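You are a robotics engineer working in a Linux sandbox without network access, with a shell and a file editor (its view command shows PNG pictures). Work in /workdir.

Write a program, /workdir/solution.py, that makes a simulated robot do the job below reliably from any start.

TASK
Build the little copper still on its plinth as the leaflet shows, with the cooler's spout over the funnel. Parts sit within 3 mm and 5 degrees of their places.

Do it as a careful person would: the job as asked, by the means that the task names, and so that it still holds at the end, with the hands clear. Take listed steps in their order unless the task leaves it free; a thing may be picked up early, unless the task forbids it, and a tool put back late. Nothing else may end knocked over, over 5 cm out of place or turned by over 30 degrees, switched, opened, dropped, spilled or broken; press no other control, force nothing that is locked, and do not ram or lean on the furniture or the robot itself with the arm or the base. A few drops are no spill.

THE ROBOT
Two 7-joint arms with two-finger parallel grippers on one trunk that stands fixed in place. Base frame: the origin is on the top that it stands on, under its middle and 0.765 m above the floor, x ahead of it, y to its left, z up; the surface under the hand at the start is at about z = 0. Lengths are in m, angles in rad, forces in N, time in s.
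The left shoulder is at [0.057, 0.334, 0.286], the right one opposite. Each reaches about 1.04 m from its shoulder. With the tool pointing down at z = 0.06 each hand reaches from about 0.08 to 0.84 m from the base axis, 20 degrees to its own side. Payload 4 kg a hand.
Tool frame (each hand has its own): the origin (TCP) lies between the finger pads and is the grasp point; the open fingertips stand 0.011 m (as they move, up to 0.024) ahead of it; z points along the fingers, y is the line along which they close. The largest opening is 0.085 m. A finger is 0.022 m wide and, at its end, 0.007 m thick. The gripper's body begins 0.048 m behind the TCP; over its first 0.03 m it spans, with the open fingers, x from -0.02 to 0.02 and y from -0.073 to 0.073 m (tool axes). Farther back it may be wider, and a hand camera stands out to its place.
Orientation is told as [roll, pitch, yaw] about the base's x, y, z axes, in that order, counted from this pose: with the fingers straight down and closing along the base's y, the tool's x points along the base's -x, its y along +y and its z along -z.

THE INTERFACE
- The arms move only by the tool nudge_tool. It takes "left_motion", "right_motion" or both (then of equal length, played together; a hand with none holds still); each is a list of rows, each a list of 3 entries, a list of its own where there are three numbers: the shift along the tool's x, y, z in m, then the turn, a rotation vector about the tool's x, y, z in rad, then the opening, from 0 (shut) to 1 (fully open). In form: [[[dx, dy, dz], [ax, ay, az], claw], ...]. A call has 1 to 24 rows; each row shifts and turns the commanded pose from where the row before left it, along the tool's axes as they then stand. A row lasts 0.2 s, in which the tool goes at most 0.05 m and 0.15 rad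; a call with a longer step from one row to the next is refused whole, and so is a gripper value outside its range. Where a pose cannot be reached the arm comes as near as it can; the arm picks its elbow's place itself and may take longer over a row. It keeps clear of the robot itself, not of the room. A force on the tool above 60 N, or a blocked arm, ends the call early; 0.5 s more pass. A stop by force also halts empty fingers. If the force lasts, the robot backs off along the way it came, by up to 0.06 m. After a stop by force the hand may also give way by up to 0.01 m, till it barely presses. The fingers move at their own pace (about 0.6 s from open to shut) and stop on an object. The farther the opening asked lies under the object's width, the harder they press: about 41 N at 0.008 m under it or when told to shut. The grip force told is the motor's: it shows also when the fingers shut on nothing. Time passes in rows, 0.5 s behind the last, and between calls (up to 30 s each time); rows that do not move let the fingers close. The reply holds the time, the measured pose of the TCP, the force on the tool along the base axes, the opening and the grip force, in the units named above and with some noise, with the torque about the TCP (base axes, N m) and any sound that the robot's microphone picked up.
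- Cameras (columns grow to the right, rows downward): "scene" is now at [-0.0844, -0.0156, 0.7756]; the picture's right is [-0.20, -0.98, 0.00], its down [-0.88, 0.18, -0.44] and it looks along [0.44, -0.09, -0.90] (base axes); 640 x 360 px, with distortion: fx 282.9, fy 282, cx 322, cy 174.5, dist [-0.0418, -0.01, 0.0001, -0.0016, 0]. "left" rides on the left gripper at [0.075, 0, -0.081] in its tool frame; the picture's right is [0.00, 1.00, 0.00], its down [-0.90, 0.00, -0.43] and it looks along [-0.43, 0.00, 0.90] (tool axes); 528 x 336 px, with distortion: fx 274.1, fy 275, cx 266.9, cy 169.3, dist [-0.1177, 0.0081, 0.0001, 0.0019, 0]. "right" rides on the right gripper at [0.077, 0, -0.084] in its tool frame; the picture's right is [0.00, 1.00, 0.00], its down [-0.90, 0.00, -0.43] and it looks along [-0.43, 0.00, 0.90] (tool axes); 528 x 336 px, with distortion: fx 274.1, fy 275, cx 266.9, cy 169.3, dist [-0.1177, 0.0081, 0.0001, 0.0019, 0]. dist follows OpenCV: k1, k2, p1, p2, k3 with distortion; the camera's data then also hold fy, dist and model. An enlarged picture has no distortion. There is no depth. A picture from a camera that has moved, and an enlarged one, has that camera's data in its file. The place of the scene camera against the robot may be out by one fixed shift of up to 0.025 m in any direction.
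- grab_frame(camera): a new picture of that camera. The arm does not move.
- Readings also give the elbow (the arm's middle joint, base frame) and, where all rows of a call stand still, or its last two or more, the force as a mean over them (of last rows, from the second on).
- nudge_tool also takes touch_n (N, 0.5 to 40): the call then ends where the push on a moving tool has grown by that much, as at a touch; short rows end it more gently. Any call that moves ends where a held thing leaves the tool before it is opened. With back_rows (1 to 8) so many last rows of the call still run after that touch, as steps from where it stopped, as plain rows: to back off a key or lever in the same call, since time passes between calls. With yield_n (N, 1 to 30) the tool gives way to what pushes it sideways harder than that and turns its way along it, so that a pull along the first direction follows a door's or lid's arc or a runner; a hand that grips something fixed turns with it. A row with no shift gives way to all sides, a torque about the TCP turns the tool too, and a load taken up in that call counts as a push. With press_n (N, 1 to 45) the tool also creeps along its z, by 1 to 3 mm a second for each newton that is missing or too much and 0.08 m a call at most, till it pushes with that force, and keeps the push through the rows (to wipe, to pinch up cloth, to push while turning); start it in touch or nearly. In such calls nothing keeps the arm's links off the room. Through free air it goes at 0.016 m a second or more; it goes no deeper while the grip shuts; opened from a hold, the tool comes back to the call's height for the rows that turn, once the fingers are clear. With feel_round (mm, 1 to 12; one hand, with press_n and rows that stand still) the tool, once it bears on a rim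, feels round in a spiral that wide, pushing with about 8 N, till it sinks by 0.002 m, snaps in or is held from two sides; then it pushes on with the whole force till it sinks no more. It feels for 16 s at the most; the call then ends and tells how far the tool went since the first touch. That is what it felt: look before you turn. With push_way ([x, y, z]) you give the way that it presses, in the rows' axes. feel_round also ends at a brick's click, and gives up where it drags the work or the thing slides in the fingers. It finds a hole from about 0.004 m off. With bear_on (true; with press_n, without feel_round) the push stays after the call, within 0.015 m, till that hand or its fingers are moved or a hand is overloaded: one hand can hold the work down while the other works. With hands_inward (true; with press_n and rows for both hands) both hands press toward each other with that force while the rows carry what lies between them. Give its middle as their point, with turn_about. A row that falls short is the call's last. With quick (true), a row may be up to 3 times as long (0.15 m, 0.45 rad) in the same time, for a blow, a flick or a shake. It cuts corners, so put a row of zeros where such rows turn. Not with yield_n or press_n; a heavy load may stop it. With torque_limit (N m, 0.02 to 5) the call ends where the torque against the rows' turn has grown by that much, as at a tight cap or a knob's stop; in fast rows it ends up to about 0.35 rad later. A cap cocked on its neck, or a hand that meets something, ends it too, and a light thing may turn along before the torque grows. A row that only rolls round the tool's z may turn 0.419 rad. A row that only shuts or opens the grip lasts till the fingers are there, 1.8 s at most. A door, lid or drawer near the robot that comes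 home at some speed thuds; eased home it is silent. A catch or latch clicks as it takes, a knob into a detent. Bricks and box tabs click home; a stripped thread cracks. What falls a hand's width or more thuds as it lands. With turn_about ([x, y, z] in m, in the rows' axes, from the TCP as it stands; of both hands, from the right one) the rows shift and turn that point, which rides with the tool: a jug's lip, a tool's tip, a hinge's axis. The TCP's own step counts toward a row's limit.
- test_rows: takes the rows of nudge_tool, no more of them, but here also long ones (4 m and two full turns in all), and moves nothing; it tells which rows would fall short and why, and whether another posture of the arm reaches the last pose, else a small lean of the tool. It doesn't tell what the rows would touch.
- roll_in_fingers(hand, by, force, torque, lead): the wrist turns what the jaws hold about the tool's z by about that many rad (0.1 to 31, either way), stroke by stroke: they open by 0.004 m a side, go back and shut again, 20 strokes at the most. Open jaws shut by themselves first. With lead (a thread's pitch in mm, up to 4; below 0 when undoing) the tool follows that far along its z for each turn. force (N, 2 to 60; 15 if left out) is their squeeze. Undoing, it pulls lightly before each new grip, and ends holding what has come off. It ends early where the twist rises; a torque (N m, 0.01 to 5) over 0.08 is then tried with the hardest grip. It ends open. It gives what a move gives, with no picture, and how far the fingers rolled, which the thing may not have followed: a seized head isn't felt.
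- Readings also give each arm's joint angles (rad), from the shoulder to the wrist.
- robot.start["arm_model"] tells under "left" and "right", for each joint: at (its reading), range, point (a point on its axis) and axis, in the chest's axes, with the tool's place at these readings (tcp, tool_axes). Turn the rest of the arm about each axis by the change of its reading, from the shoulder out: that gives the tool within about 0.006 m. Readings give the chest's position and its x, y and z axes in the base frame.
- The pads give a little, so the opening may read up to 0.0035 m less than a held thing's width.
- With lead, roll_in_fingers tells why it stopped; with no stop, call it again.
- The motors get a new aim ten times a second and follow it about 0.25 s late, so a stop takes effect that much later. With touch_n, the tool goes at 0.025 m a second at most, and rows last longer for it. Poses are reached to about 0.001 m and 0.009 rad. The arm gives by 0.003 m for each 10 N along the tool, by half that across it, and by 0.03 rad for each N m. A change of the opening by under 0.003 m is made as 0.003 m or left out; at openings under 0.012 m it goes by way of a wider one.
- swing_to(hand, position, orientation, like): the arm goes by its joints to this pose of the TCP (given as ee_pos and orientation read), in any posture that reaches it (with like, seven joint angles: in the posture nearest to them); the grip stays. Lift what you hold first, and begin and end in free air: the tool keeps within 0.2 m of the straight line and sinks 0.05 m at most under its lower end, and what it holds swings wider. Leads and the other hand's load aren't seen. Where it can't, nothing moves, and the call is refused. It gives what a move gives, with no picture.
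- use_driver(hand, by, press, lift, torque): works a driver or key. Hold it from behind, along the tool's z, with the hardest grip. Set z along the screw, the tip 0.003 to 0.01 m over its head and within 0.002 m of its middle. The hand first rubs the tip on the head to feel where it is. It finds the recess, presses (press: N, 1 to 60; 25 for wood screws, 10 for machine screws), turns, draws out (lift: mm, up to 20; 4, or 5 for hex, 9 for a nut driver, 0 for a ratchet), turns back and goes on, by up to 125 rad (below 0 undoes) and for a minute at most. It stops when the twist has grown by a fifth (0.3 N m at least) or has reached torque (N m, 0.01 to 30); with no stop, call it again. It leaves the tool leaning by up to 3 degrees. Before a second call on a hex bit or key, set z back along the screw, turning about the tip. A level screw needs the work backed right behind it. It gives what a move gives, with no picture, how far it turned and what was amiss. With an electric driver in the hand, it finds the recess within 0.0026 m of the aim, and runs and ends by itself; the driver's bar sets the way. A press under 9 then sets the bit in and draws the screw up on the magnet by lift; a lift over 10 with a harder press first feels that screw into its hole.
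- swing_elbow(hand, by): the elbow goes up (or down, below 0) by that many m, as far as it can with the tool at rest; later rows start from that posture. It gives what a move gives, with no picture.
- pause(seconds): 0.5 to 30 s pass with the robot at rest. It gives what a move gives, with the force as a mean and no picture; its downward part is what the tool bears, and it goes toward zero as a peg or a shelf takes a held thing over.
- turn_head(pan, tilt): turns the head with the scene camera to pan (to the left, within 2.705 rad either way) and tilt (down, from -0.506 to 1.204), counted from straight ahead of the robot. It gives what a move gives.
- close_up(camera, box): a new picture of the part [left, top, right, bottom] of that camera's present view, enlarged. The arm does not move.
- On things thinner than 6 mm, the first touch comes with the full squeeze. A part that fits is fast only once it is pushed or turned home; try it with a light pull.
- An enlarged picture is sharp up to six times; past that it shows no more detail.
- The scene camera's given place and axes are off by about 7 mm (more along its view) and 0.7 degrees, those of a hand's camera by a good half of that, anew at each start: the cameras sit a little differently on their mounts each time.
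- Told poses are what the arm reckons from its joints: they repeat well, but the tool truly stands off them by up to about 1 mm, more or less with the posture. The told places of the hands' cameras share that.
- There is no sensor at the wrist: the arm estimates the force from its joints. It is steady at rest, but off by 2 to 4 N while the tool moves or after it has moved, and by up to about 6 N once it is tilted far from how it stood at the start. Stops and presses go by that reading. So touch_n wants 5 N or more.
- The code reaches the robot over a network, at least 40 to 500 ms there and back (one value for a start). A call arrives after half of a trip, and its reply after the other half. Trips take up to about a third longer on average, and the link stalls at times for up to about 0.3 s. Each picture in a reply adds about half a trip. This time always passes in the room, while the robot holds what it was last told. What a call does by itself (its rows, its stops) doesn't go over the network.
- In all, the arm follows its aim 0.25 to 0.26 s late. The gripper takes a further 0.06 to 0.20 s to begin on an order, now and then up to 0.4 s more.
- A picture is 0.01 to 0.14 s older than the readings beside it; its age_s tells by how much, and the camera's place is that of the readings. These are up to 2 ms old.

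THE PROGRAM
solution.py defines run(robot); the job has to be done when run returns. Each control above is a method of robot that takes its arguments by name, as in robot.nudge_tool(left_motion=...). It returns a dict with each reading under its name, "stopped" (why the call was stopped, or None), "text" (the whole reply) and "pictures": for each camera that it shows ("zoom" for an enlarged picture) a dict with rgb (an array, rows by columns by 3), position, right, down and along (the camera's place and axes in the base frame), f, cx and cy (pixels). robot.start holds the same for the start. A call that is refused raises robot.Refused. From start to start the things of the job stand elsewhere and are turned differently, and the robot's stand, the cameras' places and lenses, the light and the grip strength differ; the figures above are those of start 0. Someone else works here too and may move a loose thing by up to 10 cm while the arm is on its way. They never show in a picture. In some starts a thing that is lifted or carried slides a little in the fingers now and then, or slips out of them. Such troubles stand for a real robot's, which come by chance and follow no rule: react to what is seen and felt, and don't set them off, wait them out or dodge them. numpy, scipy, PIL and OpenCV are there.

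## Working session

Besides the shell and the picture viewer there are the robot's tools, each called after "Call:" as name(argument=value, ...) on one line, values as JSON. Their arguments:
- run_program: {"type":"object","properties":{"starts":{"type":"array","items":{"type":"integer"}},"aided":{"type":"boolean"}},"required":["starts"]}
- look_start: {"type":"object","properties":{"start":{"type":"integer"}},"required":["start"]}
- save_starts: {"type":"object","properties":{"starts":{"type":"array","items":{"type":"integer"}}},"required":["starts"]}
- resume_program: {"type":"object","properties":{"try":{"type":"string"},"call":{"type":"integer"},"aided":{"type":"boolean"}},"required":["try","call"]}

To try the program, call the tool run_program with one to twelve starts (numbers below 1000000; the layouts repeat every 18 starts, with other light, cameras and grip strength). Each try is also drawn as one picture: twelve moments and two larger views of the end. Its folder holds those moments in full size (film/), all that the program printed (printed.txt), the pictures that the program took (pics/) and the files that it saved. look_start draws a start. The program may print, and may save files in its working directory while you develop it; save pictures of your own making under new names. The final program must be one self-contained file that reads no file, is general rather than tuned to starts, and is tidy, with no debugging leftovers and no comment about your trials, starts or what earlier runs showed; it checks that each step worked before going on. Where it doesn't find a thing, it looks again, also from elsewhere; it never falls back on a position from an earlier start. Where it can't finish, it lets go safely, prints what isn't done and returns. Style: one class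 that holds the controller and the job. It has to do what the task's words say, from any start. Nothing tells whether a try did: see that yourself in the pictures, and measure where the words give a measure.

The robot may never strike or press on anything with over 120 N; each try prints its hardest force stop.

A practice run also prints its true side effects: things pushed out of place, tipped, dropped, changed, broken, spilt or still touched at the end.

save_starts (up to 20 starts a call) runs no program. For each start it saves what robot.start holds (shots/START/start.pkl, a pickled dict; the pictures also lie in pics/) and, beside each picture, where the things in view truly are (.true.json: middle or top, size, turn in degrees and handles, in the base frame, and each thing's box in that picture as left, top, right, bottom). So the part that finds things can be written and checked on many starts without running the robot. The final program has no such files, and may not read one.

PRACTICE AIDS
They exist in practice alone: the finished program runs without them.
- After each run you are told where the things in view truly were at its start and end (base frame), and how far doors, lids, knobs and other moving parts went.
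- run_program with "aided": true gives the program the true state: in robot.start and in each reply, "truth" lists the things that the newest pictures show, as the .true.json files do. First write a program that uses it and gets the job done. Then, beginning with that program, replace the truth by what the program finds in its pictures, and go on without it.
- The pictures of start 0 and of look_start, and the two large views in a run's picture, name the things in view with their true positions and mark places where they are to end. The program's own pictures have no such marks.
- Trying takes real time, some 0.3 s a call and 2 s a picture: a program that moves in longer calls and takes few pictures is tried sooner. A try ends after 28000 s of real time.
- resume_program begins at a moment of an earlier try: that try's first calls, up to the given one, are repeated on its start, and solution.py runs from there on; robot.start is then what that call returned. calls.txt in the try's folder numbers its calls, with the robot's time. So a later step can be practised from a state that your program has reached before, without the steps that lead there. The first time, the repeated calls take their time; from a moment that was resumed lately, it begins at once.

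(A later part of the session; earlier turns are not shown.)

Call:
run_program(starts=[62,63,64,65,66,67])

```text
start 62: the program ran to its end; ended at 877 s after 515 calls; force stops 0; side effects: none; picture: runs/029_start62/film.png
truly, at the start (base frame, m): copper still plinth middle [0.274, 0.06, 0.015], turned -97.0 degrees; spirit lamp middle [0.223, 0.258, 0.019], turned -90.0 degrees; wick holder middle [0.188, 0.311, 0.023], turned 126.0 degrees; still stove middle [0.2, 0.392, 0.035], turned 158.0 degrees; still boiler middle [0.447, 0.388, 0.046], turned -180.0 degrees; still seal ring middle [0.312, 0.407, 0.013], turned -90.0 degrees; still column middle [0.338, 0.33, 0.031], turned -79.0 degrees; lavender basket middle [0.395, 0.249, 0.034], turned -136.0 degrees; still head middle [0.331, -0.154, 0.038], turned -91.0 degrees; lavender water flask middle [0.253, -0.124, 0.033], turned 155.0 degrees; tiny enamel funnel middle [0.151, -0.229, 0.015], turned 161.0 degrees; cooler pedestal middle [0.194, -0.297, 0.048], turned -91.0 degrees; little cooler tub middle [0.314, -0.303, 0.042], turned -76.0 degrees; cooling coil middle [0.237, -0.208, 0.045], turned -9.0 degrees; swan neck pipe middle [0.414, -0.229, 0.051], turned -91.0 degrees; still thermometer middle [0.236, 0.316, 0.02], turned -25.0 degrees
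truly, at the end (base frame, m): copper still plinth middle [0.274, 0.06, 0.015], turned -97.0 degrees; still stove middle [0.304, 0.121, 0.049], turned 150.0 degrees; still boiler middle [0.304, 0.121, 0.106], turned 173.0 degrees; still seal ring middle [0.304, 0.122, 0.13], turned -97.0 degrees; still column middle [0.304, 0.122, 0.157], turned -87.0 degrees; lavender basket middle [0.304, 0.121, 0.169], turned -143.0 degrees; still head middle [0.304, 0.122, 0.203], turned -98.0 degrees; lavender water flask middle [0.228, -0.01, 0.047], turned 147.0 degrees; tiny enamel funnel middle [0.228, -0.011, 0.075], turned 156.0 degrees; cooler pedestal middle [0.286, -0.018, 0.062], turned -98.0 degrees; little cooler tub middle [0.27, -0.015, 0.128], turned -98.0 degrees; cooling coil middle [0.286, -0.018, 0.143], turned -97.0 degrees; swan neck pipe middle [0.295, 0.052, 0.212], turned -98.0 degrees; still thermometer middle [0.304, 0.121, 0.251], turned 43.0 degrees
The still is built.

start 63: the program ran to its end; ended at 962 s after 510 calls; force stops 0; side effects: none; picture: runs/029_start63/film.png
truly, at the start (base frame, m): copper still plinth middle [0.275, -0.096, 0.015], turned -91.0 degrees; spirit lamp middle [0.378, 0.232, 0.019], turned -27.0 degrees; wick holder middle [0.215, 0.177, 0.023], turned -84.0 degrees; still stove middle [0.182, 0.246, 0.035], turned -79.0 degrees; still boiler middle [0.471, 0.289, 0.042], turned -168.0 degrees; still seal ring middle [0.293, 0.271, 0.013], turned -102.0 degrees; still column middle [0.349, 0.094, 0.031], turned -67.0 degrees; lavender basket middle [0.415, 0.134, 0.034], turned -84.0 degrees; still head middle [0.331, -0.304, 0.038], turned -91.0 degrees; lavender water flask middle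 [0.218, -0.295, 0.033], turned 72.0 degrees; tiny enamel funnel middle [0.157, -0.249, 0.011], turned -58.0 degrees; little cooler tub middle [0.296, -0.466, 0.042], turned 0.0 degrees; cooling coil middle [0.271, -0.372, 0.045], turned -91.0 degrees; swan neck pipe middle [0.414, -0.379, 0.051], turned -91.0 degrees; still thermometer middle [0.289, 0.186, 0.02], turned -84.0 degrees; little copper still leaflet middle [0.59, -0.064, 0.133], turned -83.0 degrees
truly, at the end (base frame, m): copper still plinth middle [0.275, -0.096, 0.015], turned -91.0 degrees; spirit lamp middle [0.298, -0.032, 0.033], turned -28.0 degrees; still stove middle [0.298, -0.031, 0.049], turned -80.0 degrees; still boiler middle [0.298, -0.03, 0.106], turned -170.0 degrees; still seal ring middle [0.299, -0.03, 0.13], turned -103.0 degrees; still column middle [0.298, -0.031, 0.157], turned -68.0 degrees; lavender basket middle [0.299, -0.03, 0.169], turned -85.0 degrees; still head middle [0.298, -0.031, 0.203], turned -92.0 degrees; lavender water flask middle [0.238, -0.17, 0.047], turned 70.0 degrees; tiny enamel funnel middle [0.238, -0.171, 0.075], turned -21.0 degrees; cooler pedestal middle [0.296, -0.171, 0.062], turned -43.0 degrees; little cooler tub middle [0.279, -0.171, 0.128], turned -91.0 degrees; cooling coil middle [0.295, -0.171, 0.143], turned -92.0 degrees; swan neck pipe middle [0.296, -0.101, 0.212], turned -91.0 degrees; still thermometer middle [0.299, -0.031, 0.251], turned 19.0 degrees; right little copper still parts board middle [0.299, -0.377, 0.035], turned -91.0 degrees
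The still is built.

start 64: the program ran to its end; ended at 926 s after 529 calls; force stops 0; side effects: none; picture: runs/029_start64/film.png
truly, at the start (base frame, m): copper still plinth middle [0.278, 0.018, 0.015], turned -96.0 degrees; spirit lamp middle [0.237, 0.208, 0.019], turned 7.0 degrees; wick holder middle [0.201, 0.281, 0.023], turned -91.0 degrees; still stove middle [0.209, 0.359, 0.035], turned -91.0 degrees; still boiler middle [0.448, 0.33, 0.046], turned 37.0 degrees; still seal ring middle [0.298, 0.357, 0.013], turned -91.0 degrees; still column middle [0.318, 0.211, 0.031], turned -4.0 degrees; lavender basket middle [0.395, 0.215, 0.034], turned -91.0 degrees; still head middle [0.273, -0.191, 0.038], turned -111.0 degrees; lavender water flask middle [0.163, -0.299, 0.033], turned 121.0 degrees; tiny enamel funnel middle [0.344, -0.215, 0.023], turned -9.0 degrees; cooler pedestal middle [0.188, -0.376, 0.048], turned -71.0 degrees; little cooler tub middle [0.314, -0.354, 0.042], turned -76.0 degrees; cooling coil middle [0.271, -0.272, 0.045], turned -91.0 degrees; swan neck pipe middle [0.414, -0.279, 0.051], turned -91.0 degrees; still thermometer middle [0.245, 0.261, 0.02], turned -147.0 degrees
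truly, at the end (base frame, m): copper still plinth middle [0.278, 0.018, 0.015], turned -96.0 degrees; still stove middle [0.306, 0.08, 0.049], turned -98.0 degrees; still boiler middle [0.307, 0.08, 0.106], turned 31.0 degrees; still seal ring middle [0.306, 0.079, 0.13], turned -97.0 degrees; still column middle [0.307, 0.08, 0.157], turned -4.0 degrees; lavender basket middle [0.306, 0.081, 0.169], turned -97.0 degrees; still head middle [0.307, 0.08, 0.203], turned -117.0 degrees; lavender water flask middle [0.235, -0.053, 0.047], turned 115.0 degrees; tiny enamel funnel middle [0.236, -0.053, 0.075], turned -8.0 degrees; cooler pedestal middle [0.292, -0.059, 0.062], turned -77.0 degrees; little cooler tub middle [0.277, -0.057, 0.128], turned -96.0 degrees; cooling coil middle [0.293, -0.059, 0.143], turned -96.0 degrees; swan neck pipe middle [0.299, 0.01, 0.212], turned -96.0 degrees; still thermometer middle [0.307, 0.079, 0.251], turned -78.0 degrees
The still is built.

start 65: the program ran to its end; ended at 1685 s after 860 calls; force stops 0; side effects: none; picture: runs/029_start65/film.png
truly, at the start (base frame, m): copper still plinth middle [0.304, 0.002, 0.015], turned 71.0 degrees; spirit lamp middle [0.232, 0.222, 0.019], turned -72.0 degrees; wick holder middle [0.213, 0.328, 0.023], turned 4.0 degrees; still stove middle [0.201, 0.407, 0.031], turned -167.0 degrees; still boiler middle [0.43, 0.352, 0.046], turned -138.0 degrees; still seal ring middle [0.319, 0.355, 0.013], turned -92.0 degrees; still column middle [0.315, 0.207, 0.031], turned -92.0 degrees; lavender basket middle [0.45, 0.24, 0.034], turned -1.0 degrees; still head middle [0.327, -0.199, 0.038], turned -89.0 degrees; lavender water flask middle [0.181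, -0.213, 0.033], turned 6.0 degrees; tiny enamel funnel middle [0.188, -0.269, 0.023], turned -89.0 degrees; cooler pedestal middle [0.255, -0.195, 0.048], turned 8.0 degrees; little cooler tub middle [0.237, -0.359, 0.042], turned 74.0 degrees; cooling coil middle [0.356, -0.372, 0.045], turned 89.0 degrees; swan neck pipe middle [0.413, -0.271, 0.051], turned -89.0 degrees; still thermometer middle [0.374, 0.22, 0.02], turned -111.0 degrees
truly, at the end (base frame, m): copper still plinth middle [0.304, 0.002, 0.015], turned 71.0 degrees; spirit lamp middle [0.263, -0.052, 0.033], turned -77.0 degrees; still stove middle [0.262, -0.053, 0.049], turned -175.0 degrees; still boiler middle [0.262, -0.053, 0.106], turned -141.0 degrees; still seal ring middle [0.261, -0.053, 0.13], turned -101.0 degrees; still column middle [0.263, -0.052, 0.157], turned -96.0 degrees; lavender basket middle [0.262, -0.052, 0.169], turned -5.0 degrees; still head middle [0.263, -0.052, 0.203], turned -92.0 degrees; lavender water flask middle [0.362, 0.062, 0.047], turned 2.0 degrees; tiny enamel funnel middle [0.362, 0.062, 0.075], turned -92.0 degrees; cooler pedestal middle [0.307, 0.08, 0.062], turned 6.0 degrees; little cooler tub middle [0.323, 0.074, 0.128], turned 72.0 degrees; cooling coil middle [0.307, 0.081, 0.143], turned 73.0 degrees; swan neck pipe middle [0.558, -0.304, 0.009], turned -108.0 degrees; still thermometer middle [0.374, 0.22, 0.02], turned -111.0 degrees
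the stove slipped out of the fingers
the stove slipped out of the fingers
the seal slipped out of the fingers
the pipe does not go in
the pipe cannot be set down as it is held
the pipe cannot be set down as it is held
the pipe is not seen in the fingers
the pipe is not seen in the fingers
the pipe is not seen in the fingers
the pipe is not seen in the fingers
Not built in: pipe, thermometer

start 66: the program ran to its end; ended at 1120 s after 636 calls; force stops 0; side effects: none; picture: runs/029_start66/film.png
truly, at the start (base frame, m): copper still plinth middle [0.268, 0.015, 0.015], turned -87.0 degrees; spirit lamp middle [0.205, 0.21, 0.019], turned -91.0 degrees; wick holder middle [0.137, 0.311, 0.012], turned -46.0 degrees; still stove middle [0.18, 0.381, 0.033], turned -156.0 degrees; still boiler middle [0.466, 0.341, 0.043], turned -63.0 degrees; still seal ring middle [0.298, 0.357, 0.013], turned -91.0 degrees; still column middle [0.297, 0.209, 0.031], turned -91.0 degrees; lavender basket middle [0.395, 0.215, 0.034], turned -91.0 degrees; still head middle [0.31, -0.188, 0.038], turned 53.0 degrees; lavender water flask middle [0.171, -0.171, 0.033], turned -69.0 degrees; tiny enamel funnel middle [0.374, -0.271, 0.023], turned 176.0 degrees; cooler pedestal middle [0.202, -0.298, 0.048], turned -80.0 degrees; little cooler tub middle [0.314, -0.354, 0.042], turned -76.0 degrees; cooling coil middle [0.271, -0.272, 0.045], turned -91.0 degrees; swan neck pipe middle [0.414, -0.279, 0.051], turned -91.0 degrees; still thermometer middle [0.32, 0.273, 0.02], turned -144.0 degrees
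truly, at the end (base frame, m): copper still plinth middle [0.268, 0.015, 0.015], turned -87.0 degrees; still stove middle [0.286, 0.081, 0.049], turned -140.0 degrees; still boiler middle [0.287, 0.082, 0.106], turned -58.0 degrees; still seal ring middle [0.287, 0.082, 0.13], turned -88.0 degrees; still column middle [0.287, 0.081, 0.157], turned -88.0 degrees; lavender basket middle [0.287, 0.082, 0.169], turned -88.0 degrees; still head middle [0.286, 0.081, 0.203], turned 56.0 degrees; lavender water flask middle [0.236, -0.062, 0.047], turned -65.0 degrees; tiny enamel funnel middle [0.236, -0.062, 0.075], turned 177.0 degrees; cooler pedestal middle [0.294, -0.059, 0.062], turned -77.0 degrees; little cooler tub middle [0.278, -0.06, 0.128], turned -87.0 degrees; cooling coil middle [0.295, -0.058, 0.143], turned -87.0 degrees; swan neck pipe middle [0.291, 0.011, 0.212], turned -87.0 degrees; still thermometer middle [0.288, 0.081, 0.251], turned -60.0 degrees
The still is built.

start 67: the program ran to its end; ended at 1084 s after 549 calls; force stops 0; side effects: none; picture: runs/029_start67/film.png
truly, at the start (base frame, m): copper still plinth middle [0.275, 0.054, 0.015], turned -91.0 degrees; spirit lamp middle [0.232, 0.226, 0.019], turned 98.0 degrees; wick holder middle [0.211, 0.284, 0.023], turned -5.0 degrees; still boiler middle [0.425, 0.39, 0.046], turned 107.0 degrees; still seal ring middle [0.297, 0.45, 0.011], turned 107.0 degrees; still column middle [0.297, 0.259, 0.031], turned -91.0 degrees; lavender basket middle [0.392, 0.233, 0.034], turned -5.0 degrees; still head middle [0.326, -0.147, 0.038], turned -89.0 degrees; lavender water flask middle [0.246, -0.119, 0.033], turned -36.0 degrees; tiny enamel funnel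 middle [0.159, -0.211, 0.023], turned 172.0 degrees; cooler pedestal middle [0.174, -0.315, 0.048], turned 120.0 degrees; little cooler tub middle [0.292, -0.318, 0.042], turned 106.0 degrees; cooling coil middle [0.27, -0.218, 0.045], turned -89.0 degrees; swan neck pipe middle [0.413, -0.219, 0.051], turned -89.0 degrees; still thermometer middle [0.254, 0.35, 0.02], turned 137.0 degrees; little copper still leaflet middle [0.545, 0.048, 0.133], turned -90.0 degrees
truly, at the end (base frame, m): copper still plinth middle [0.275, 0.054, 0.015], turned -91.0 degrees; spirit lamp middle [0.298, 0.119, 0.033], turned 93.0 degrees; still stove middle [0.298, 0.119, 0.049], turned 133.0 degrees; still boiler middle [0.299, 0.119, 0.106], turned 107.0 degrees; still seal ring middle [0.299, 0.12, 0.13], turned 74.0 degrees; still column middle [0.299, 0.119, 0.157], turned -92.0 degrees; lavender basket middle [0.299, 0.119, 0.169], turned -6.0 degrees; still head middle [0.299, 0.119, 0.203], turned -90.0 degrees; lavender water flask middle [0.237, -0.02, 0.047], turned -37.0 degrees; tiny enamel funnel middle [0.238, -0.02, 0.075], turned 171.0 degrees; cooler pedestal middle [0.295, -0.021, 0.062], turned 119.0 degrees; little cooler tub middle [0.279, -0.021, 0.128], turned -90.0 degrees; cooling coil middle [0.295, -0.021, 0.143], turned -90.0 degrees; swan neck pipe middle [0.297, 0.05, 0.212], turned -91.0 degrees; still thermometer middle [0.299, 0.119, 0.251], turned -134.0 degrees
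the coil seems to have been moved
The still is built.
```

View /workdir/runs/029_start65/film.png

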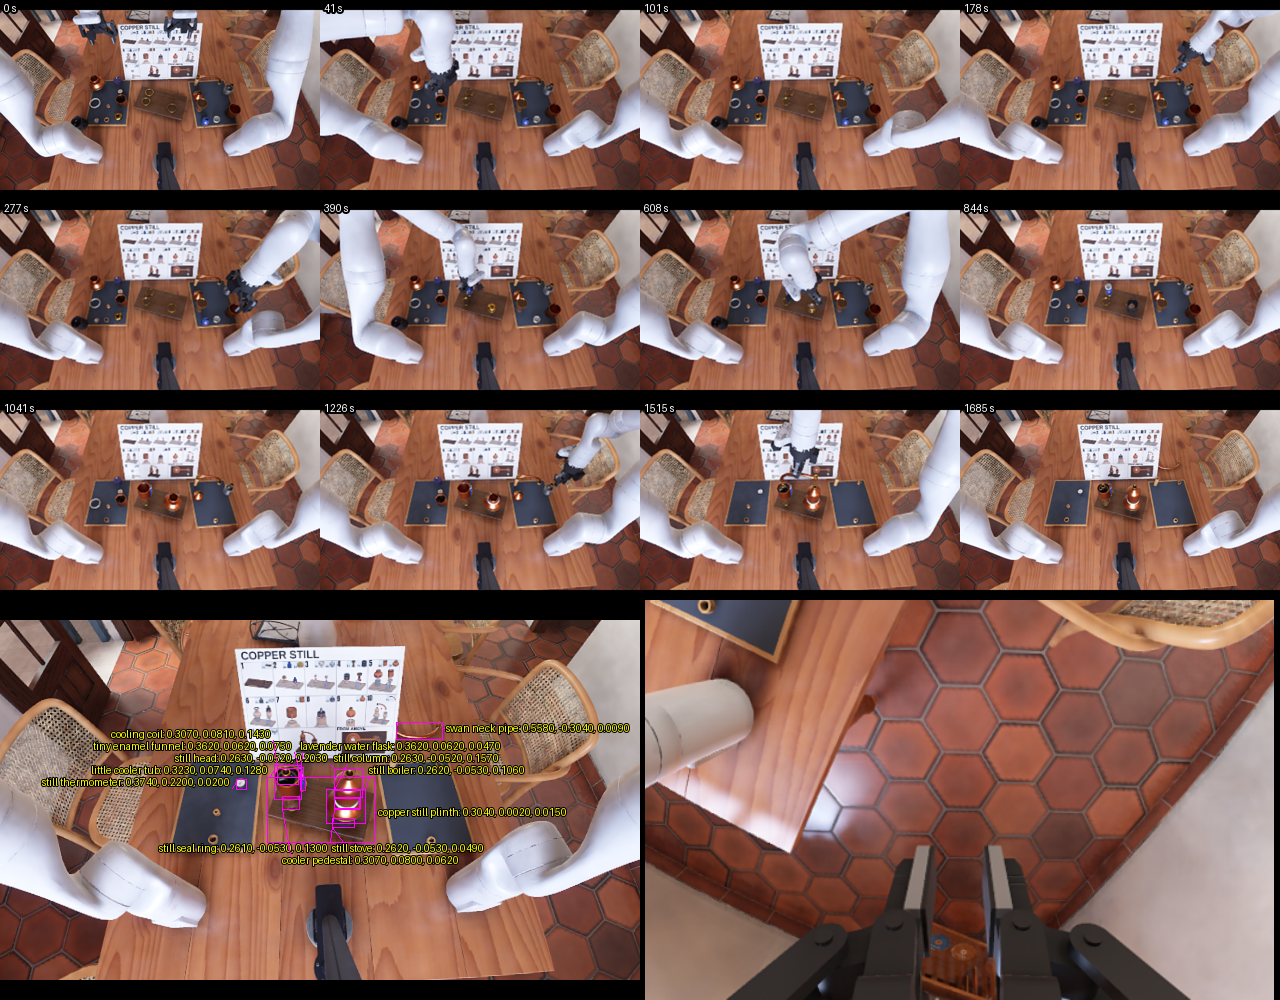

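```bash
cd /workdir; ls runs/029_start65 runs/029_start65/film; ls runs/029_start65/pics | wc -l; ls runs/029_start65/pics | tail -30; tail -110 runs/029_start65/calls.txt | cut -c1-200
```

```text
runs/029_start65:
calls.txt
film
film.png
pics
printed.txt
solution.py

runs/029_start65/film:
00_0s.png
01_41s.png
02_101s.png
03_178s.png
04_277s.png
05_390s.png
06_608s.png
07_844s.png
08_1041s.png
09_1226s.png
10_1515s.png
11_1685s.png
516
873_zoom.json
873_zoom.png
879_zoom.json
879_zoom.png
881_zoom.json
881_zoom.png
883_zoom.json
883_zoom.png
885_zoom.json
885_zoom.png
887_zoom.json
887_zoom.png
890_zoom.json
890_zoom.png
892_zoom.json
892_zoom.png
895_zoom.json
895_zoom.png
896_zoom.json
896_zoom.png
899_zoom.json
899_zoom.png
905_zoom.json
905_zoom.png
907_zoom.json
907_zoom.png
909_zoom.json
909_zoom.png
911_zoom.json
911_zoom.png
751 1507.8 s nudge_tool
752 1508.9 s nudge_tool
753 1510.6 s nudge_tool
754 1511.6 s nudge_tool
755 1513.5 s nudge_tool
756 1515.2 s nudge_tool
757 1516.5 s nudge_tool
758 1516.6 s close_up
759 1517.8 s nudge_tool
760 1517.9 s close_up
761 1519.3 s nudge_tool
762 1520.4 s nudge_tool
763 1522.0 s nudge_tool
764 1523.1 s nudge_tool
765 1525.0 s nudge_tool
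766 1526.6 s nudge_tool
767 1526.8 s close_up
768 1532.5 s nudge_tool
769 1534.2 s nudge_tool
770 1534.3 s close_up
771 1535.4 s nudge_tool
772 1536.5 s nudge_tool
773 1538.0 s nudge_tool
774 1539.0 s nudge_tool
775 1540.9 s nudge_tool
776 1542.7 s nudge_tool
777 1542.9 s close_up
778 1543.3 s close_up
779 1545.2 s nudge_tool
780 1545.4 s close_up
781 1546.5 s nudge_tool
782 1547.5 s nudge_tool
783 1549.2 s nudge_tool
784 1550.3 s nudge_tool
785 1552.1 s nudge_tool
786 1554.0 s nudge_tool
787 1554.2 s close_up
788 1554.5 s close_up
789 1556.5 s nudge_tool
790 1556.6 s close_up
791 1557.9 s nudge_tool
792 1559.0 s nudge_tool
793 1560.4 s nudge_tool
794 1561.5 s nudge_tool
795 1563.4 s nudge_tool
796 1564.7 s nudge_tool
797 1566.0 s nudge_tool
798 1567.2 s nudge_tool
799 1572.5 s nudge_tool
800 1575.8 s nudge_tool
801 1577.5 s nudge_tool
802 1577.6 s close_up
803 1582.3 s nudge_tool
804 1582.5 s close_up
805 1585.7 s nudge_tool
806 1585.9 s close_up
807 1588.2 s nudge_tool
808 1588.4 s close_up
809 1591.6 s nudge_tool
810 1591.8 s close_up
811 1597.3 s nudge_tool
812 1599.8 s nudge_tool
813 1600.0 s close_up
814 1603.4 s nudge_tool
815 1603.5 s close_up
816 1608.7 s nudge_tool
817 1609.5 s nudge_tool
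818 1613.0 s swing_to
819 1616.3 s nudge_tool
820 1617.9 s nudge_tool
821 1618.1 s close_up
822 1622.0 s nudge_tool
823 1622.2 s close_up
824 1625.4 s nudge_tool
825 1625.5 s close_up
826 1627.9 s nudge_tool
827 1628.1 s close_up
828 1631.5 s nudge_tool
829 1631.6 s close_up
830 1637.2 s nudge_tool
831 1639.7 s nudge_tool
832 1639.8 s close_up
833 1643.1 s nudge_tool
834 1643.3 s close_up
835 1648.4 s nudge_tool
836 1651.9 s nudge_tool
837 1652.0 s close_up
838 1652.3 s close_up
839 1653.5 s nudge_tool
840 1654.5 s nudge_tool
841 1654.7 s close_up
842 1657.4 s nudge_tool
843 1658.9 s nudge_tool
844 1660.3 s nudge_tool
845 1661.8 s nudge_tool
846 1663.1 s nudge_tool
847 1663.2 s close_up
848 1664.3 s nudge_tool
849 1664.5 s close_up
850 1665.5 s nudge_tool
851 1665.7 s close_up
852 1666.8 s nudge_tool
853 1666.9 s close_up
854 1668.0 s nudge_tool
855 1671.0 s nudge_tool
856 1675.8 s nudge_tool
857 1677.0 s nudge_tool
858 1678.3 s nudge_tool
859 1679.6 s nudge_tool
860 1684.5 s nudge_tool
```

```bash
cd /workdir && sed -n 715,752p runs/029_start65/calls.txt | tr '\n' ';'; echo; ls runs/029_start65/pics/*.png | tail -48 | xargs -n1 basename | tr '\n' ' '; cat runs/029_start65/pics/873_zoom.json; python - <<'E'
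import cv2,glob,numpy as np
f=sorted(glob.glob('/workdir/runs/029_start65/pics/*_zoom.png'))[-42:]
def sheet(fs,path,cols=4):
    ims=[]
    for x in fs:
        im=cv2.resize(cv2.imread(x),(440,280)); cv2.putText(im,x[-12:-9],(5,15),0,0.5,(0,255,255),1); ims.append(im)
    while len(ims)%cols: ims.append(0*ims[0])
    cv2.imwrite(path,np.vstack([np.hstack(ims[i:i+cols]) for i in range(0,len(ims),cols)]))
sheet(f[:20],'/tmp/m1.png'); sheet(f[20:],'/tmp/m2.png')
E
```

```text
715 1467.2 s nudge_tool;716 1468.8 s nudge_tool;717 1470.2 s nudge_tool;718 1470.4 s close_up;719 1471.8 s nudge_tool;720 1471.9 s close_up;721 1473.5 s nudge_tool;722 1474.6 s nudge_tool;723 1476.0 s nudge_tool;724 1476.9 s nudge_tool;725 1478.8 s nudge_tool;726 1480.4 s nudge_tool;727 1481.7 s nudge_tool;728 1481.8 s close_up;729 1483.0 s nudge_tool;730 1483.2 s close_up;731 1484.7 s nudge_tool;732 1485.8 s nudge_tool;733 1487.4 s nudge_tool;734 1488.5 s nudge_tool;735 1490.4 s nudge_tool;736 1492.0 s nudge_tool;737 1493.3 s nudge_tool;738 1493.5 s close_up;739 1494.8 s nudge_tool;740 1494.9 s close_up;741 1496.3 s nudge_tool;742 1497.4 s nudge_tool;743 1499.1 s nudge_tool;744 1500.2 s nudge_tool;745 1502.0 s nudge_tool;746 1503.7 s nudge_tool;747 1504.9 s nudge_tool;748 1505.1 s close_up;749 1506.3 s nudge_tool;750 1506.4 s close_up;751 1507.8 s nudge_tool;752 1508.9 s nudge_tool;
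738_zoom.png 747_zoom.png 750_zoom.png 752_zoom.png 754_zoom.png 760_zoom.png 761_zoom.png 764_zoom.png 770_zoom.png 774_zoom.png 776_zoom.png 784_zoom.png 786_zoom.png 794_zoom.png 796_zoom.png 804_zoom.png 806_zoom.png 815_zoom.png 817_zoom.png 824_zoom.png 827_zoom.png 834_zoom.png 835_zoom.png 837_zoom.png 844_zoom.png 845_zoom.png 847_zoom.png 859_zoom.png 861_zoom.png 863_zoom.png 865_zoom.png 867_zoom.png 871_zoom.png 873_zoom.png 879_zoom.png 881_zoom.png 883_zoom.png 885_zoom.png 887_zoom.png 890_zoom.png 892_zoom.png 895_zoom.png 896_zoom.png 899_zoom.png 905_zoom.png 907_zoom.png 909_zoom.png 911_zoom.png {"position": [0.3004, 0.1921, 0.3676], "right": [0.6141, -0.7891, 0.0027], "down": [-0.7626, -0.5926, 0.2595], "along": [-0.2031, -0.1614, -0.9657], "f": 369.8, "cx": 270.8, "cy": 249.5, "age_s": 0.106}
```

View /tmp/m1.png

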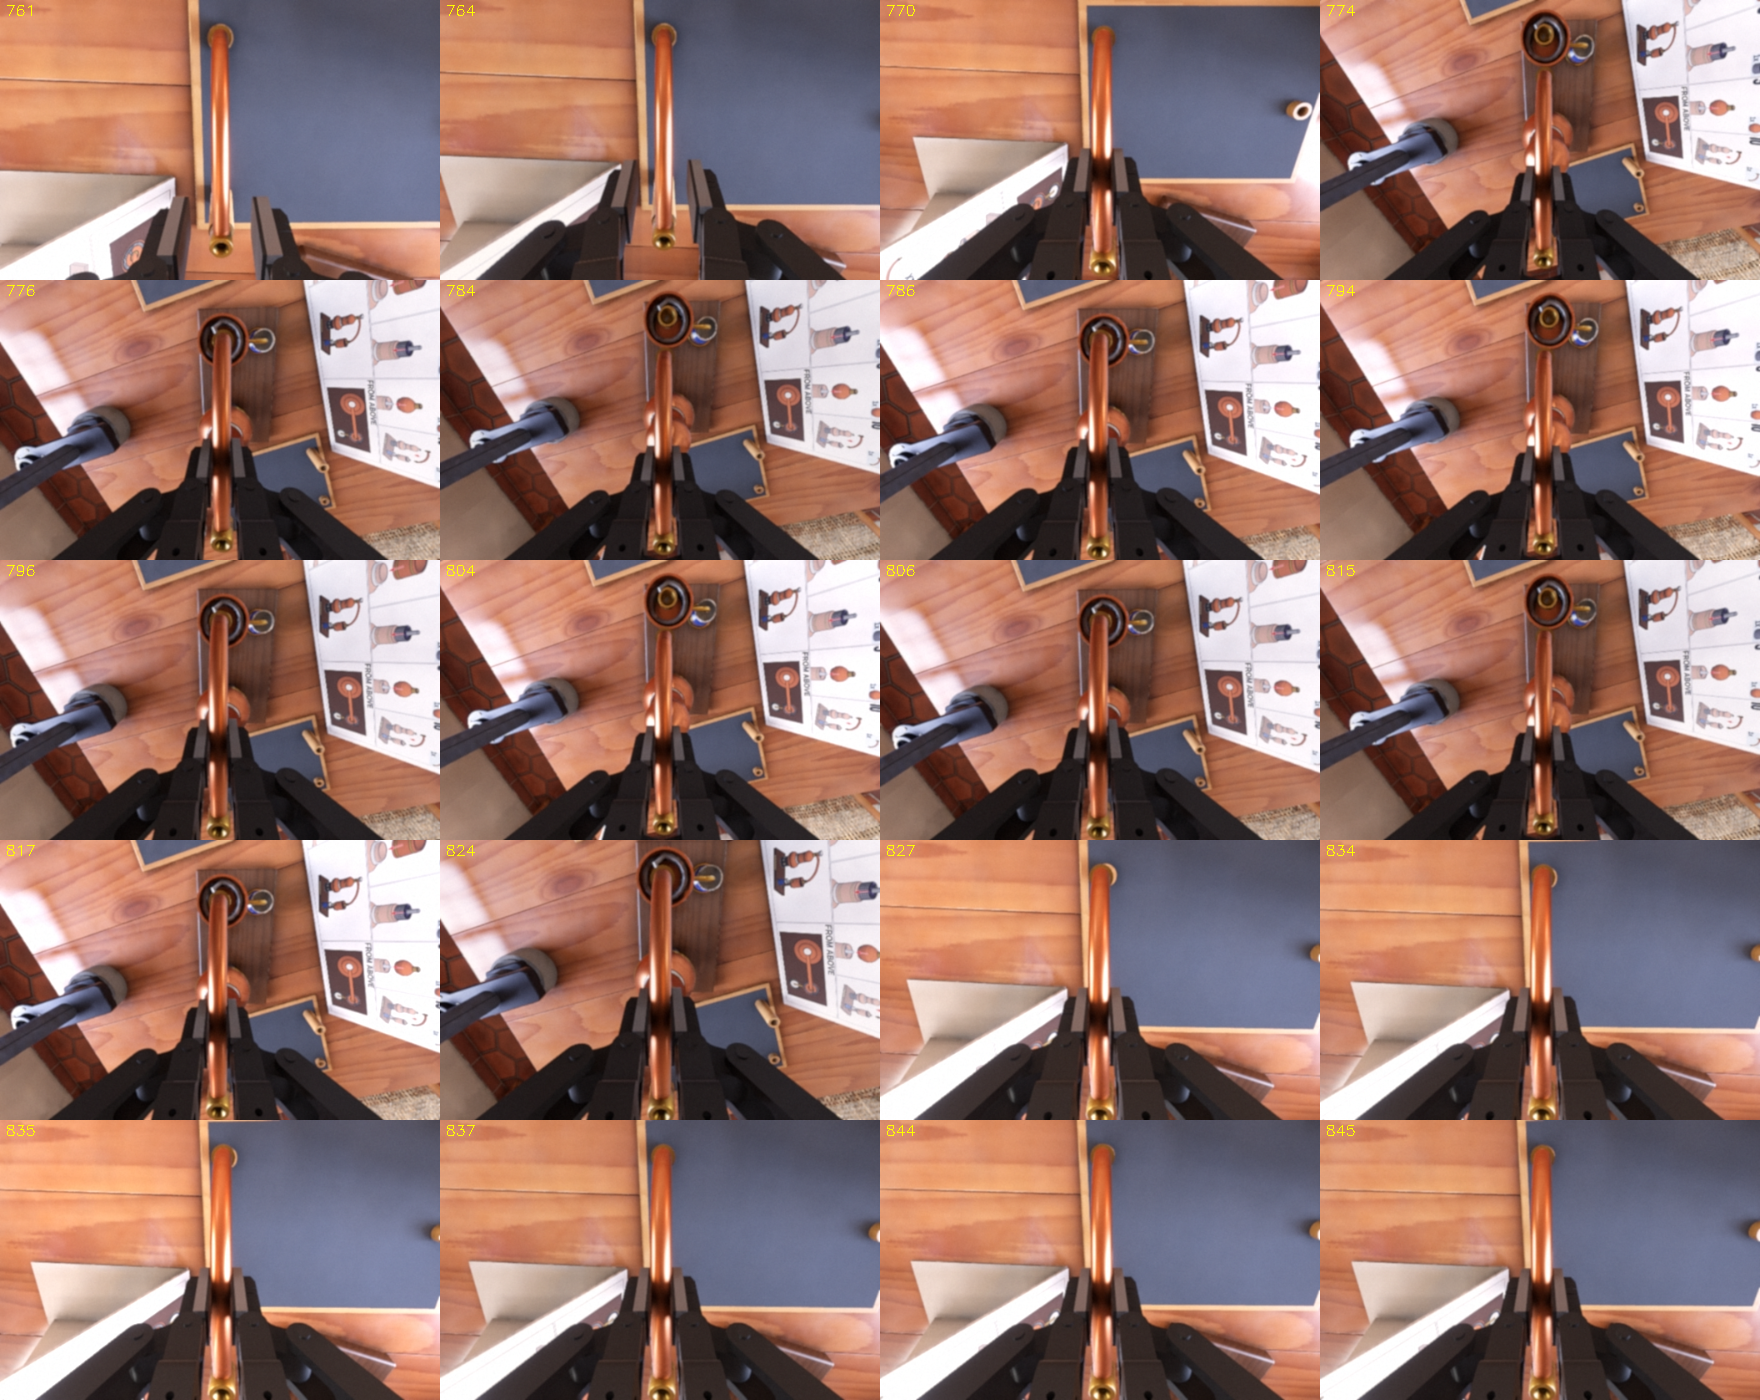

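View /tmp/m2.png

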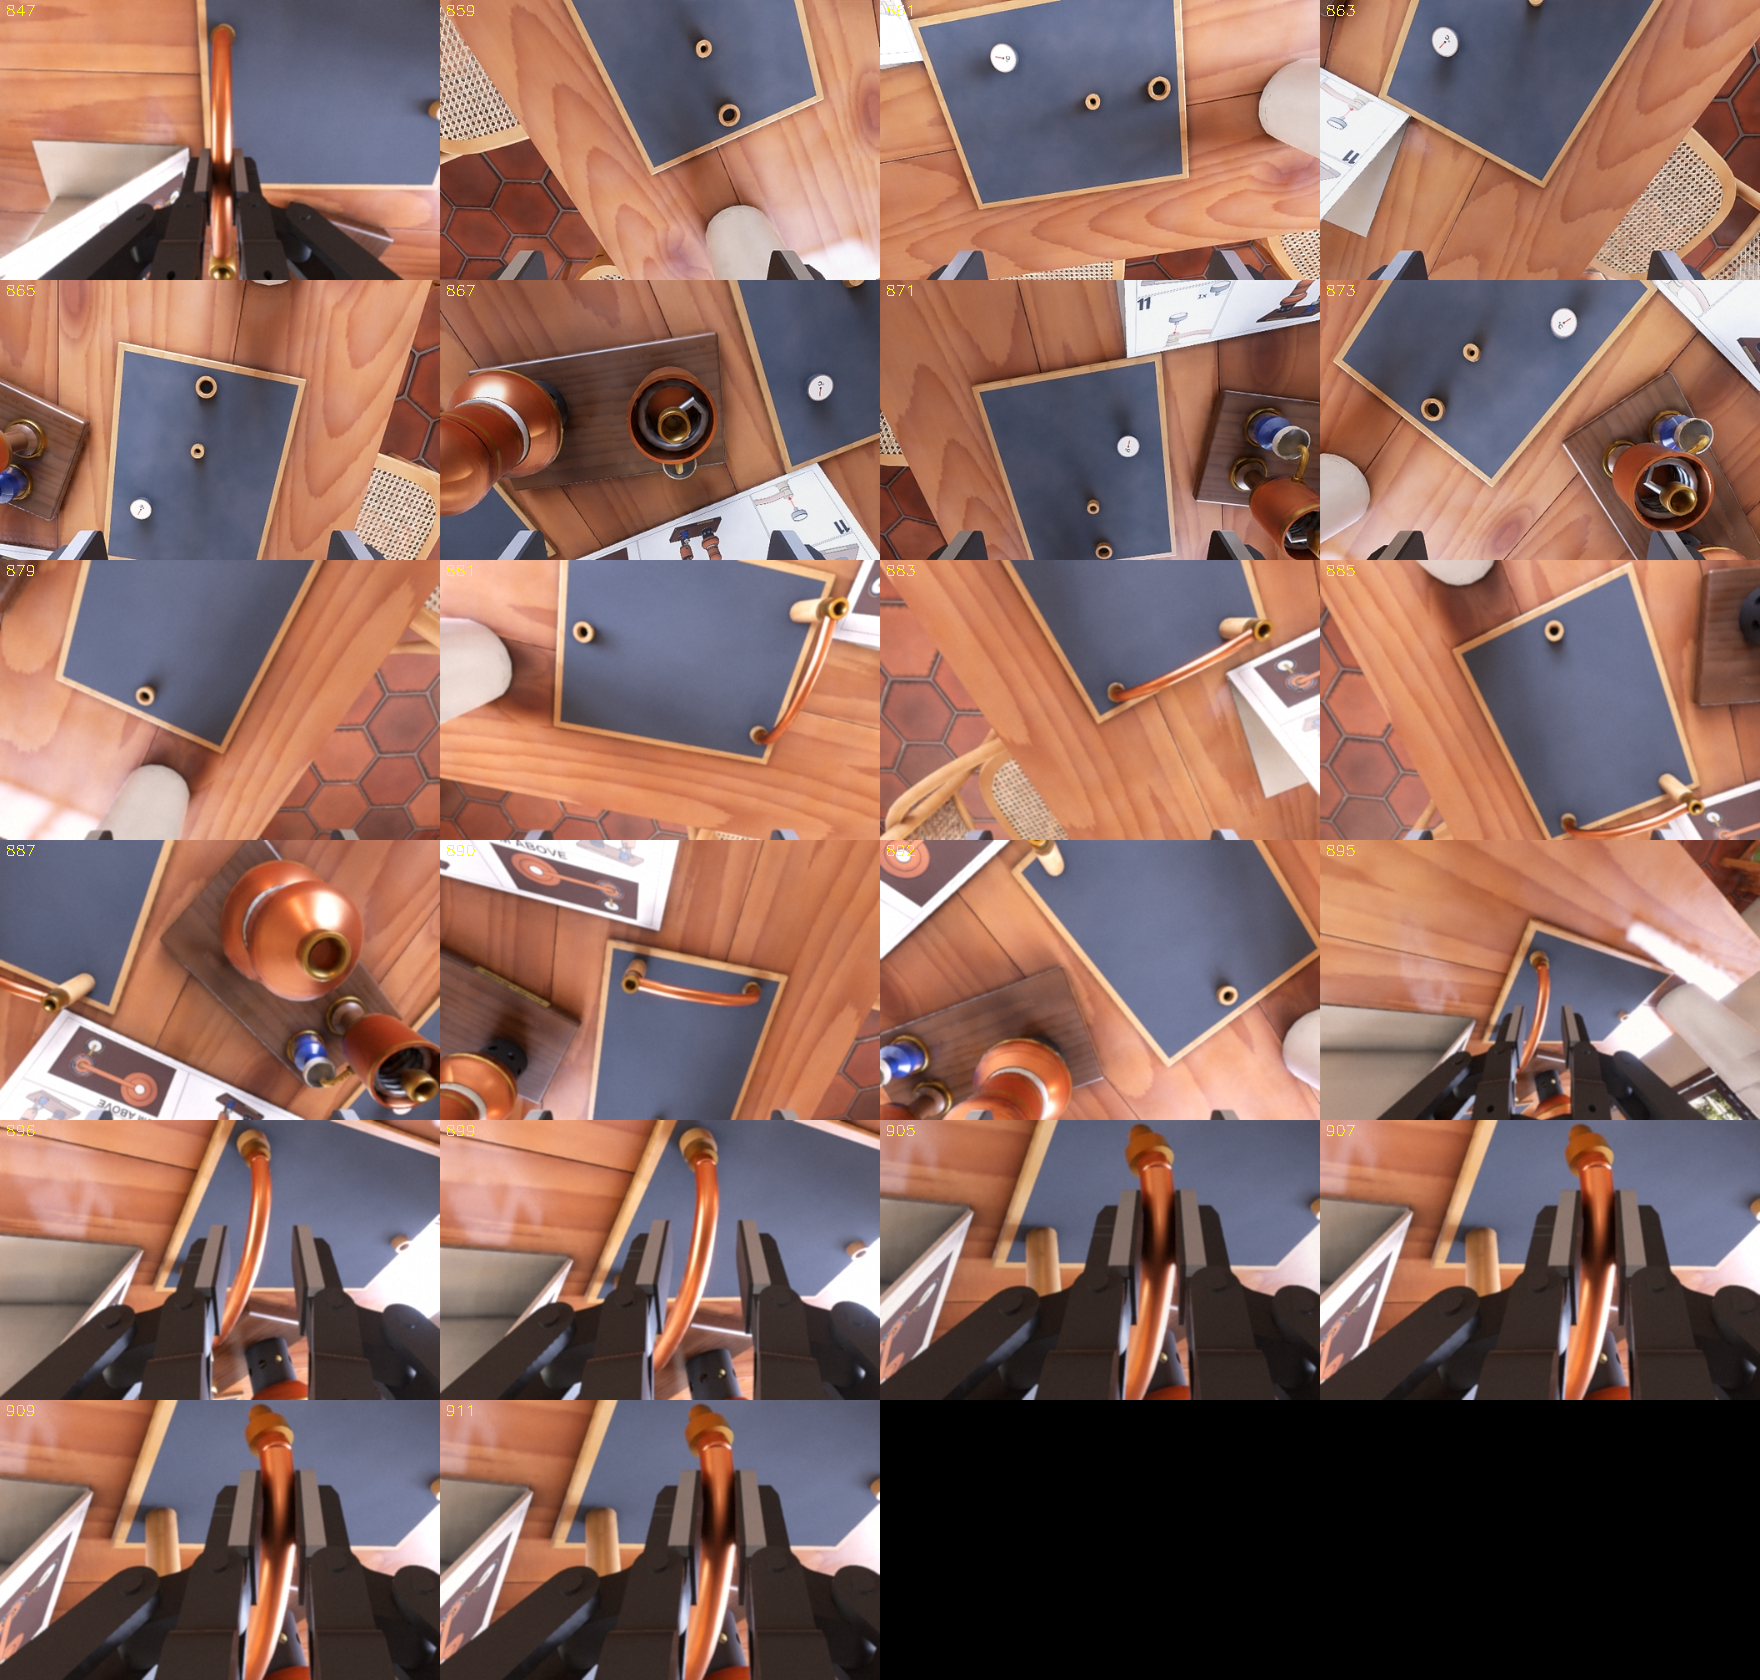

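```bash
cd /workdir && cat dev/core.py; ls runs/029_start65/pics | head -12; cat runs/029_start65/pics/000_right.json; grep -h "held pipe\|LOWER pipe" runs/028_start*/log.txt runs/027_start*/log.txt | cut -c1-160
```

```text
import glob,os
_d=os.path.dirname(os.path.abspath(__file__))
exec(''.join(open(f).read() for f in sorted(glob.glob(_d+'/p[0-9]_*.py'))))
np.set_printoptions(precision=4,suppress=True,linewidth=170)
def cam_of(l):
    T=np.eye(4); T[:3,:3]=Rotation.from_matrix(np.array([l['right'],l['down'],l['along']]).T).as_matrix(); T[:3,3]=l['position']; return T
def overlay(view,items,scale=1,others=()):
    im=cv2.resize(np.ascontiguousarray(view.rgb[:,:,::-1]),None,fx=scale,fy=scale,interpolation=cv2.INTER_CUBIC)
    for shape,pose in items:
        ev=gather_evidence([view],shape,pose,others,0.0012)
        if ev is None: continue
        w=nearest_edges(ev,np.zeros(len(ev.scale)),0.0003)[1]
        for (u,v),k in zip(project(view,expected_edges(view,shape,pose,others)[0])[0],w):
            cv2.circle(im,(int(((u+.5)*scale-.5)*16),int(((v+.5)*scale-.5)*16)),16,(0,255,0) if k>.4 else (255,0,255),-1,cv2.LINE_AA,4)
    return im
000_left.json
000_left.png
000_right.json
000_right.png
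000_scene.json
000_scene.png
008_zoom.json
008_zoom.png
011_zoom.json
011_zoom.png
013_zoom.json
013_zoom.png
{"position": [0.4568, -0.0986, 0.3386], "right": [0.0005, 1.0, -0.0028], "down": [0.9025, 0.0008, 0.4308], "along": [0.4308, -0.0027, -0.9025], "f": 274.1, "cx": 266.9, "cy": 169.3, "fy": 275.0, "dist": [-0.1177, 0.0081, 0.0001, 0.0019, 0], "model": "radial", "age_s": 0.087} 857.9 c453  held pipe sup 0.60 n 205 [-0.15  0.32 -0.05] [ 0.19 -0.01 -0.29] 
 864.8 c458  held pipe sup 0.65 n 217 [-0.04  0.19  0.  ] [ 0.13 -0.11 -0.07] 
 872.3 c463  LOWER pipe aside [-1.   -0.06] above -0.2 lateral [-0.94  0.08] F [2.3 0.6 2.5] 
 922.1 c482  held pipe sup 0.61 n 193 [ 0.06  0.15 -0.04] [ 0.05  0.21 -0.17] 
 929.3 c487  held pipe sup 0.58 n 193 [ 0.05 -0.17  0.03] [-0.04 -0.02  0.  ] 
 937.0 c492  LOWER pipe aside [-0.98 -0.2 ] above -0.6 lateral [-0.69 -0.17] F [1.7 1.3 0.5] 
2091.6 c822  held pipe sup 0.61 n 191 [ 0.14 -0.01 -0.01] [-0.    0.18 -0.32] 
2098.5 c827  held pipe sup 0.59 n 199 [0.11 0.4  0.03] [0.26 0.07 0.07] 
2105.7 c832  LOWER pipe aside [ 0.17 -0.37] above -0.9 lateral [0.45 0.2 ] F [ 0.4 -0.1  0.8] 
 750.2 c446  held pipe sup 0.66 n 192 [ 0.03  0.05 -0.06] [-0.04 -0.   -0.33] 
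 756.7 c451  held pipe sup 0.56 n 194 [0.   0.27 0.02] [ 0.21 -0.15  0.2 ] 
 762.8 c456  LOWER pipe aside [-0.75 -0.49] above -0.4 lateral [-0.8  -0.32] F [ 1.3 -0.4  2.3] 
 814.3 c459  held pipe sup 0.56 n 189 [ 0.01 -0.07 -0.01] [ 0.07 -0.03 -0.27] 
 820.8 c464  held pipe sup 0.62 n 195 [-0.14  0.29 -0.06] [ 0.26 -0.14  0.2 ] 
 827.4 c469  LOWER pipe aside [ 0.23 -0.69] above 0.5 lateral [ 0.93 -0.6 ] F [0.3 0.4 1.1] 
 959.0 c524  held pipe sup 0.63 n 201 [-0.11 -0.06 -0.16] [-0.12  0.15 -0.46] 
 965.4 c529  held pipe sup 0.59 n 201 [-0.29  0.38 -0.08] [ 0.2  -0.43  0.02] 
 972.5 c534  LOWER pipe aside [-0.33  0.19] above -0.1 lateral [-0.44  0.67] F [2.2 0.3 0.9] 
 986.4 c496  held pipe sup 0.64 n 193 [-0.44 -0.16 -0.23] [-0.12  0.3  -0.31] 
 993.1 c501  held pipe sup 0.60 n 194 [-0.15 -0.08 -0.06] [-0.07 -0.14  0.  ] 
1000.1 c506  LOWER pipe aside [0.08 0.03] above 0.5 lateral [-0.21  0.53] F [-0.6 -1.4  0. ] 
 746.3 c447  held pipe sup 0.65 n 205 [-0.16  0.25  0.03] [ 0.14 -0.22 -0.34] 
 752.0 c452  held pipe sup 0.65 n 212 [ 0.16 -0.   -0.  ] [0.15 0.1  0.03] 
 758.5 c457  LOWER pipe aside [-0.18 -0.98] above 0.1 lateral [ 0.   -0.47] F [ 1.7 -0.3 -0.5] 
 988.2 c514  held pipe sup 0.69 n 193 [ 0.02  0.01 -0.08] [ 0.1   0.03 -0.02] 
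 995.5 c519  held pipe sup 0.67 n 195 [-0.1   0.21 -0.  ] [ 0.15 -0.13  0.03] 
1003.4 c524  LOWER pipe aside [-0.49  0.27] above -0.1 lateral [ 0.07 -0.23] F [0.4 1.4 1.2] 
```

Call:
save_starts(starts=[65])

```text
shots/65: start.pkl, pics/000_scene.true.json, pics/000_right.true.json, pics/000_left.true.json
```

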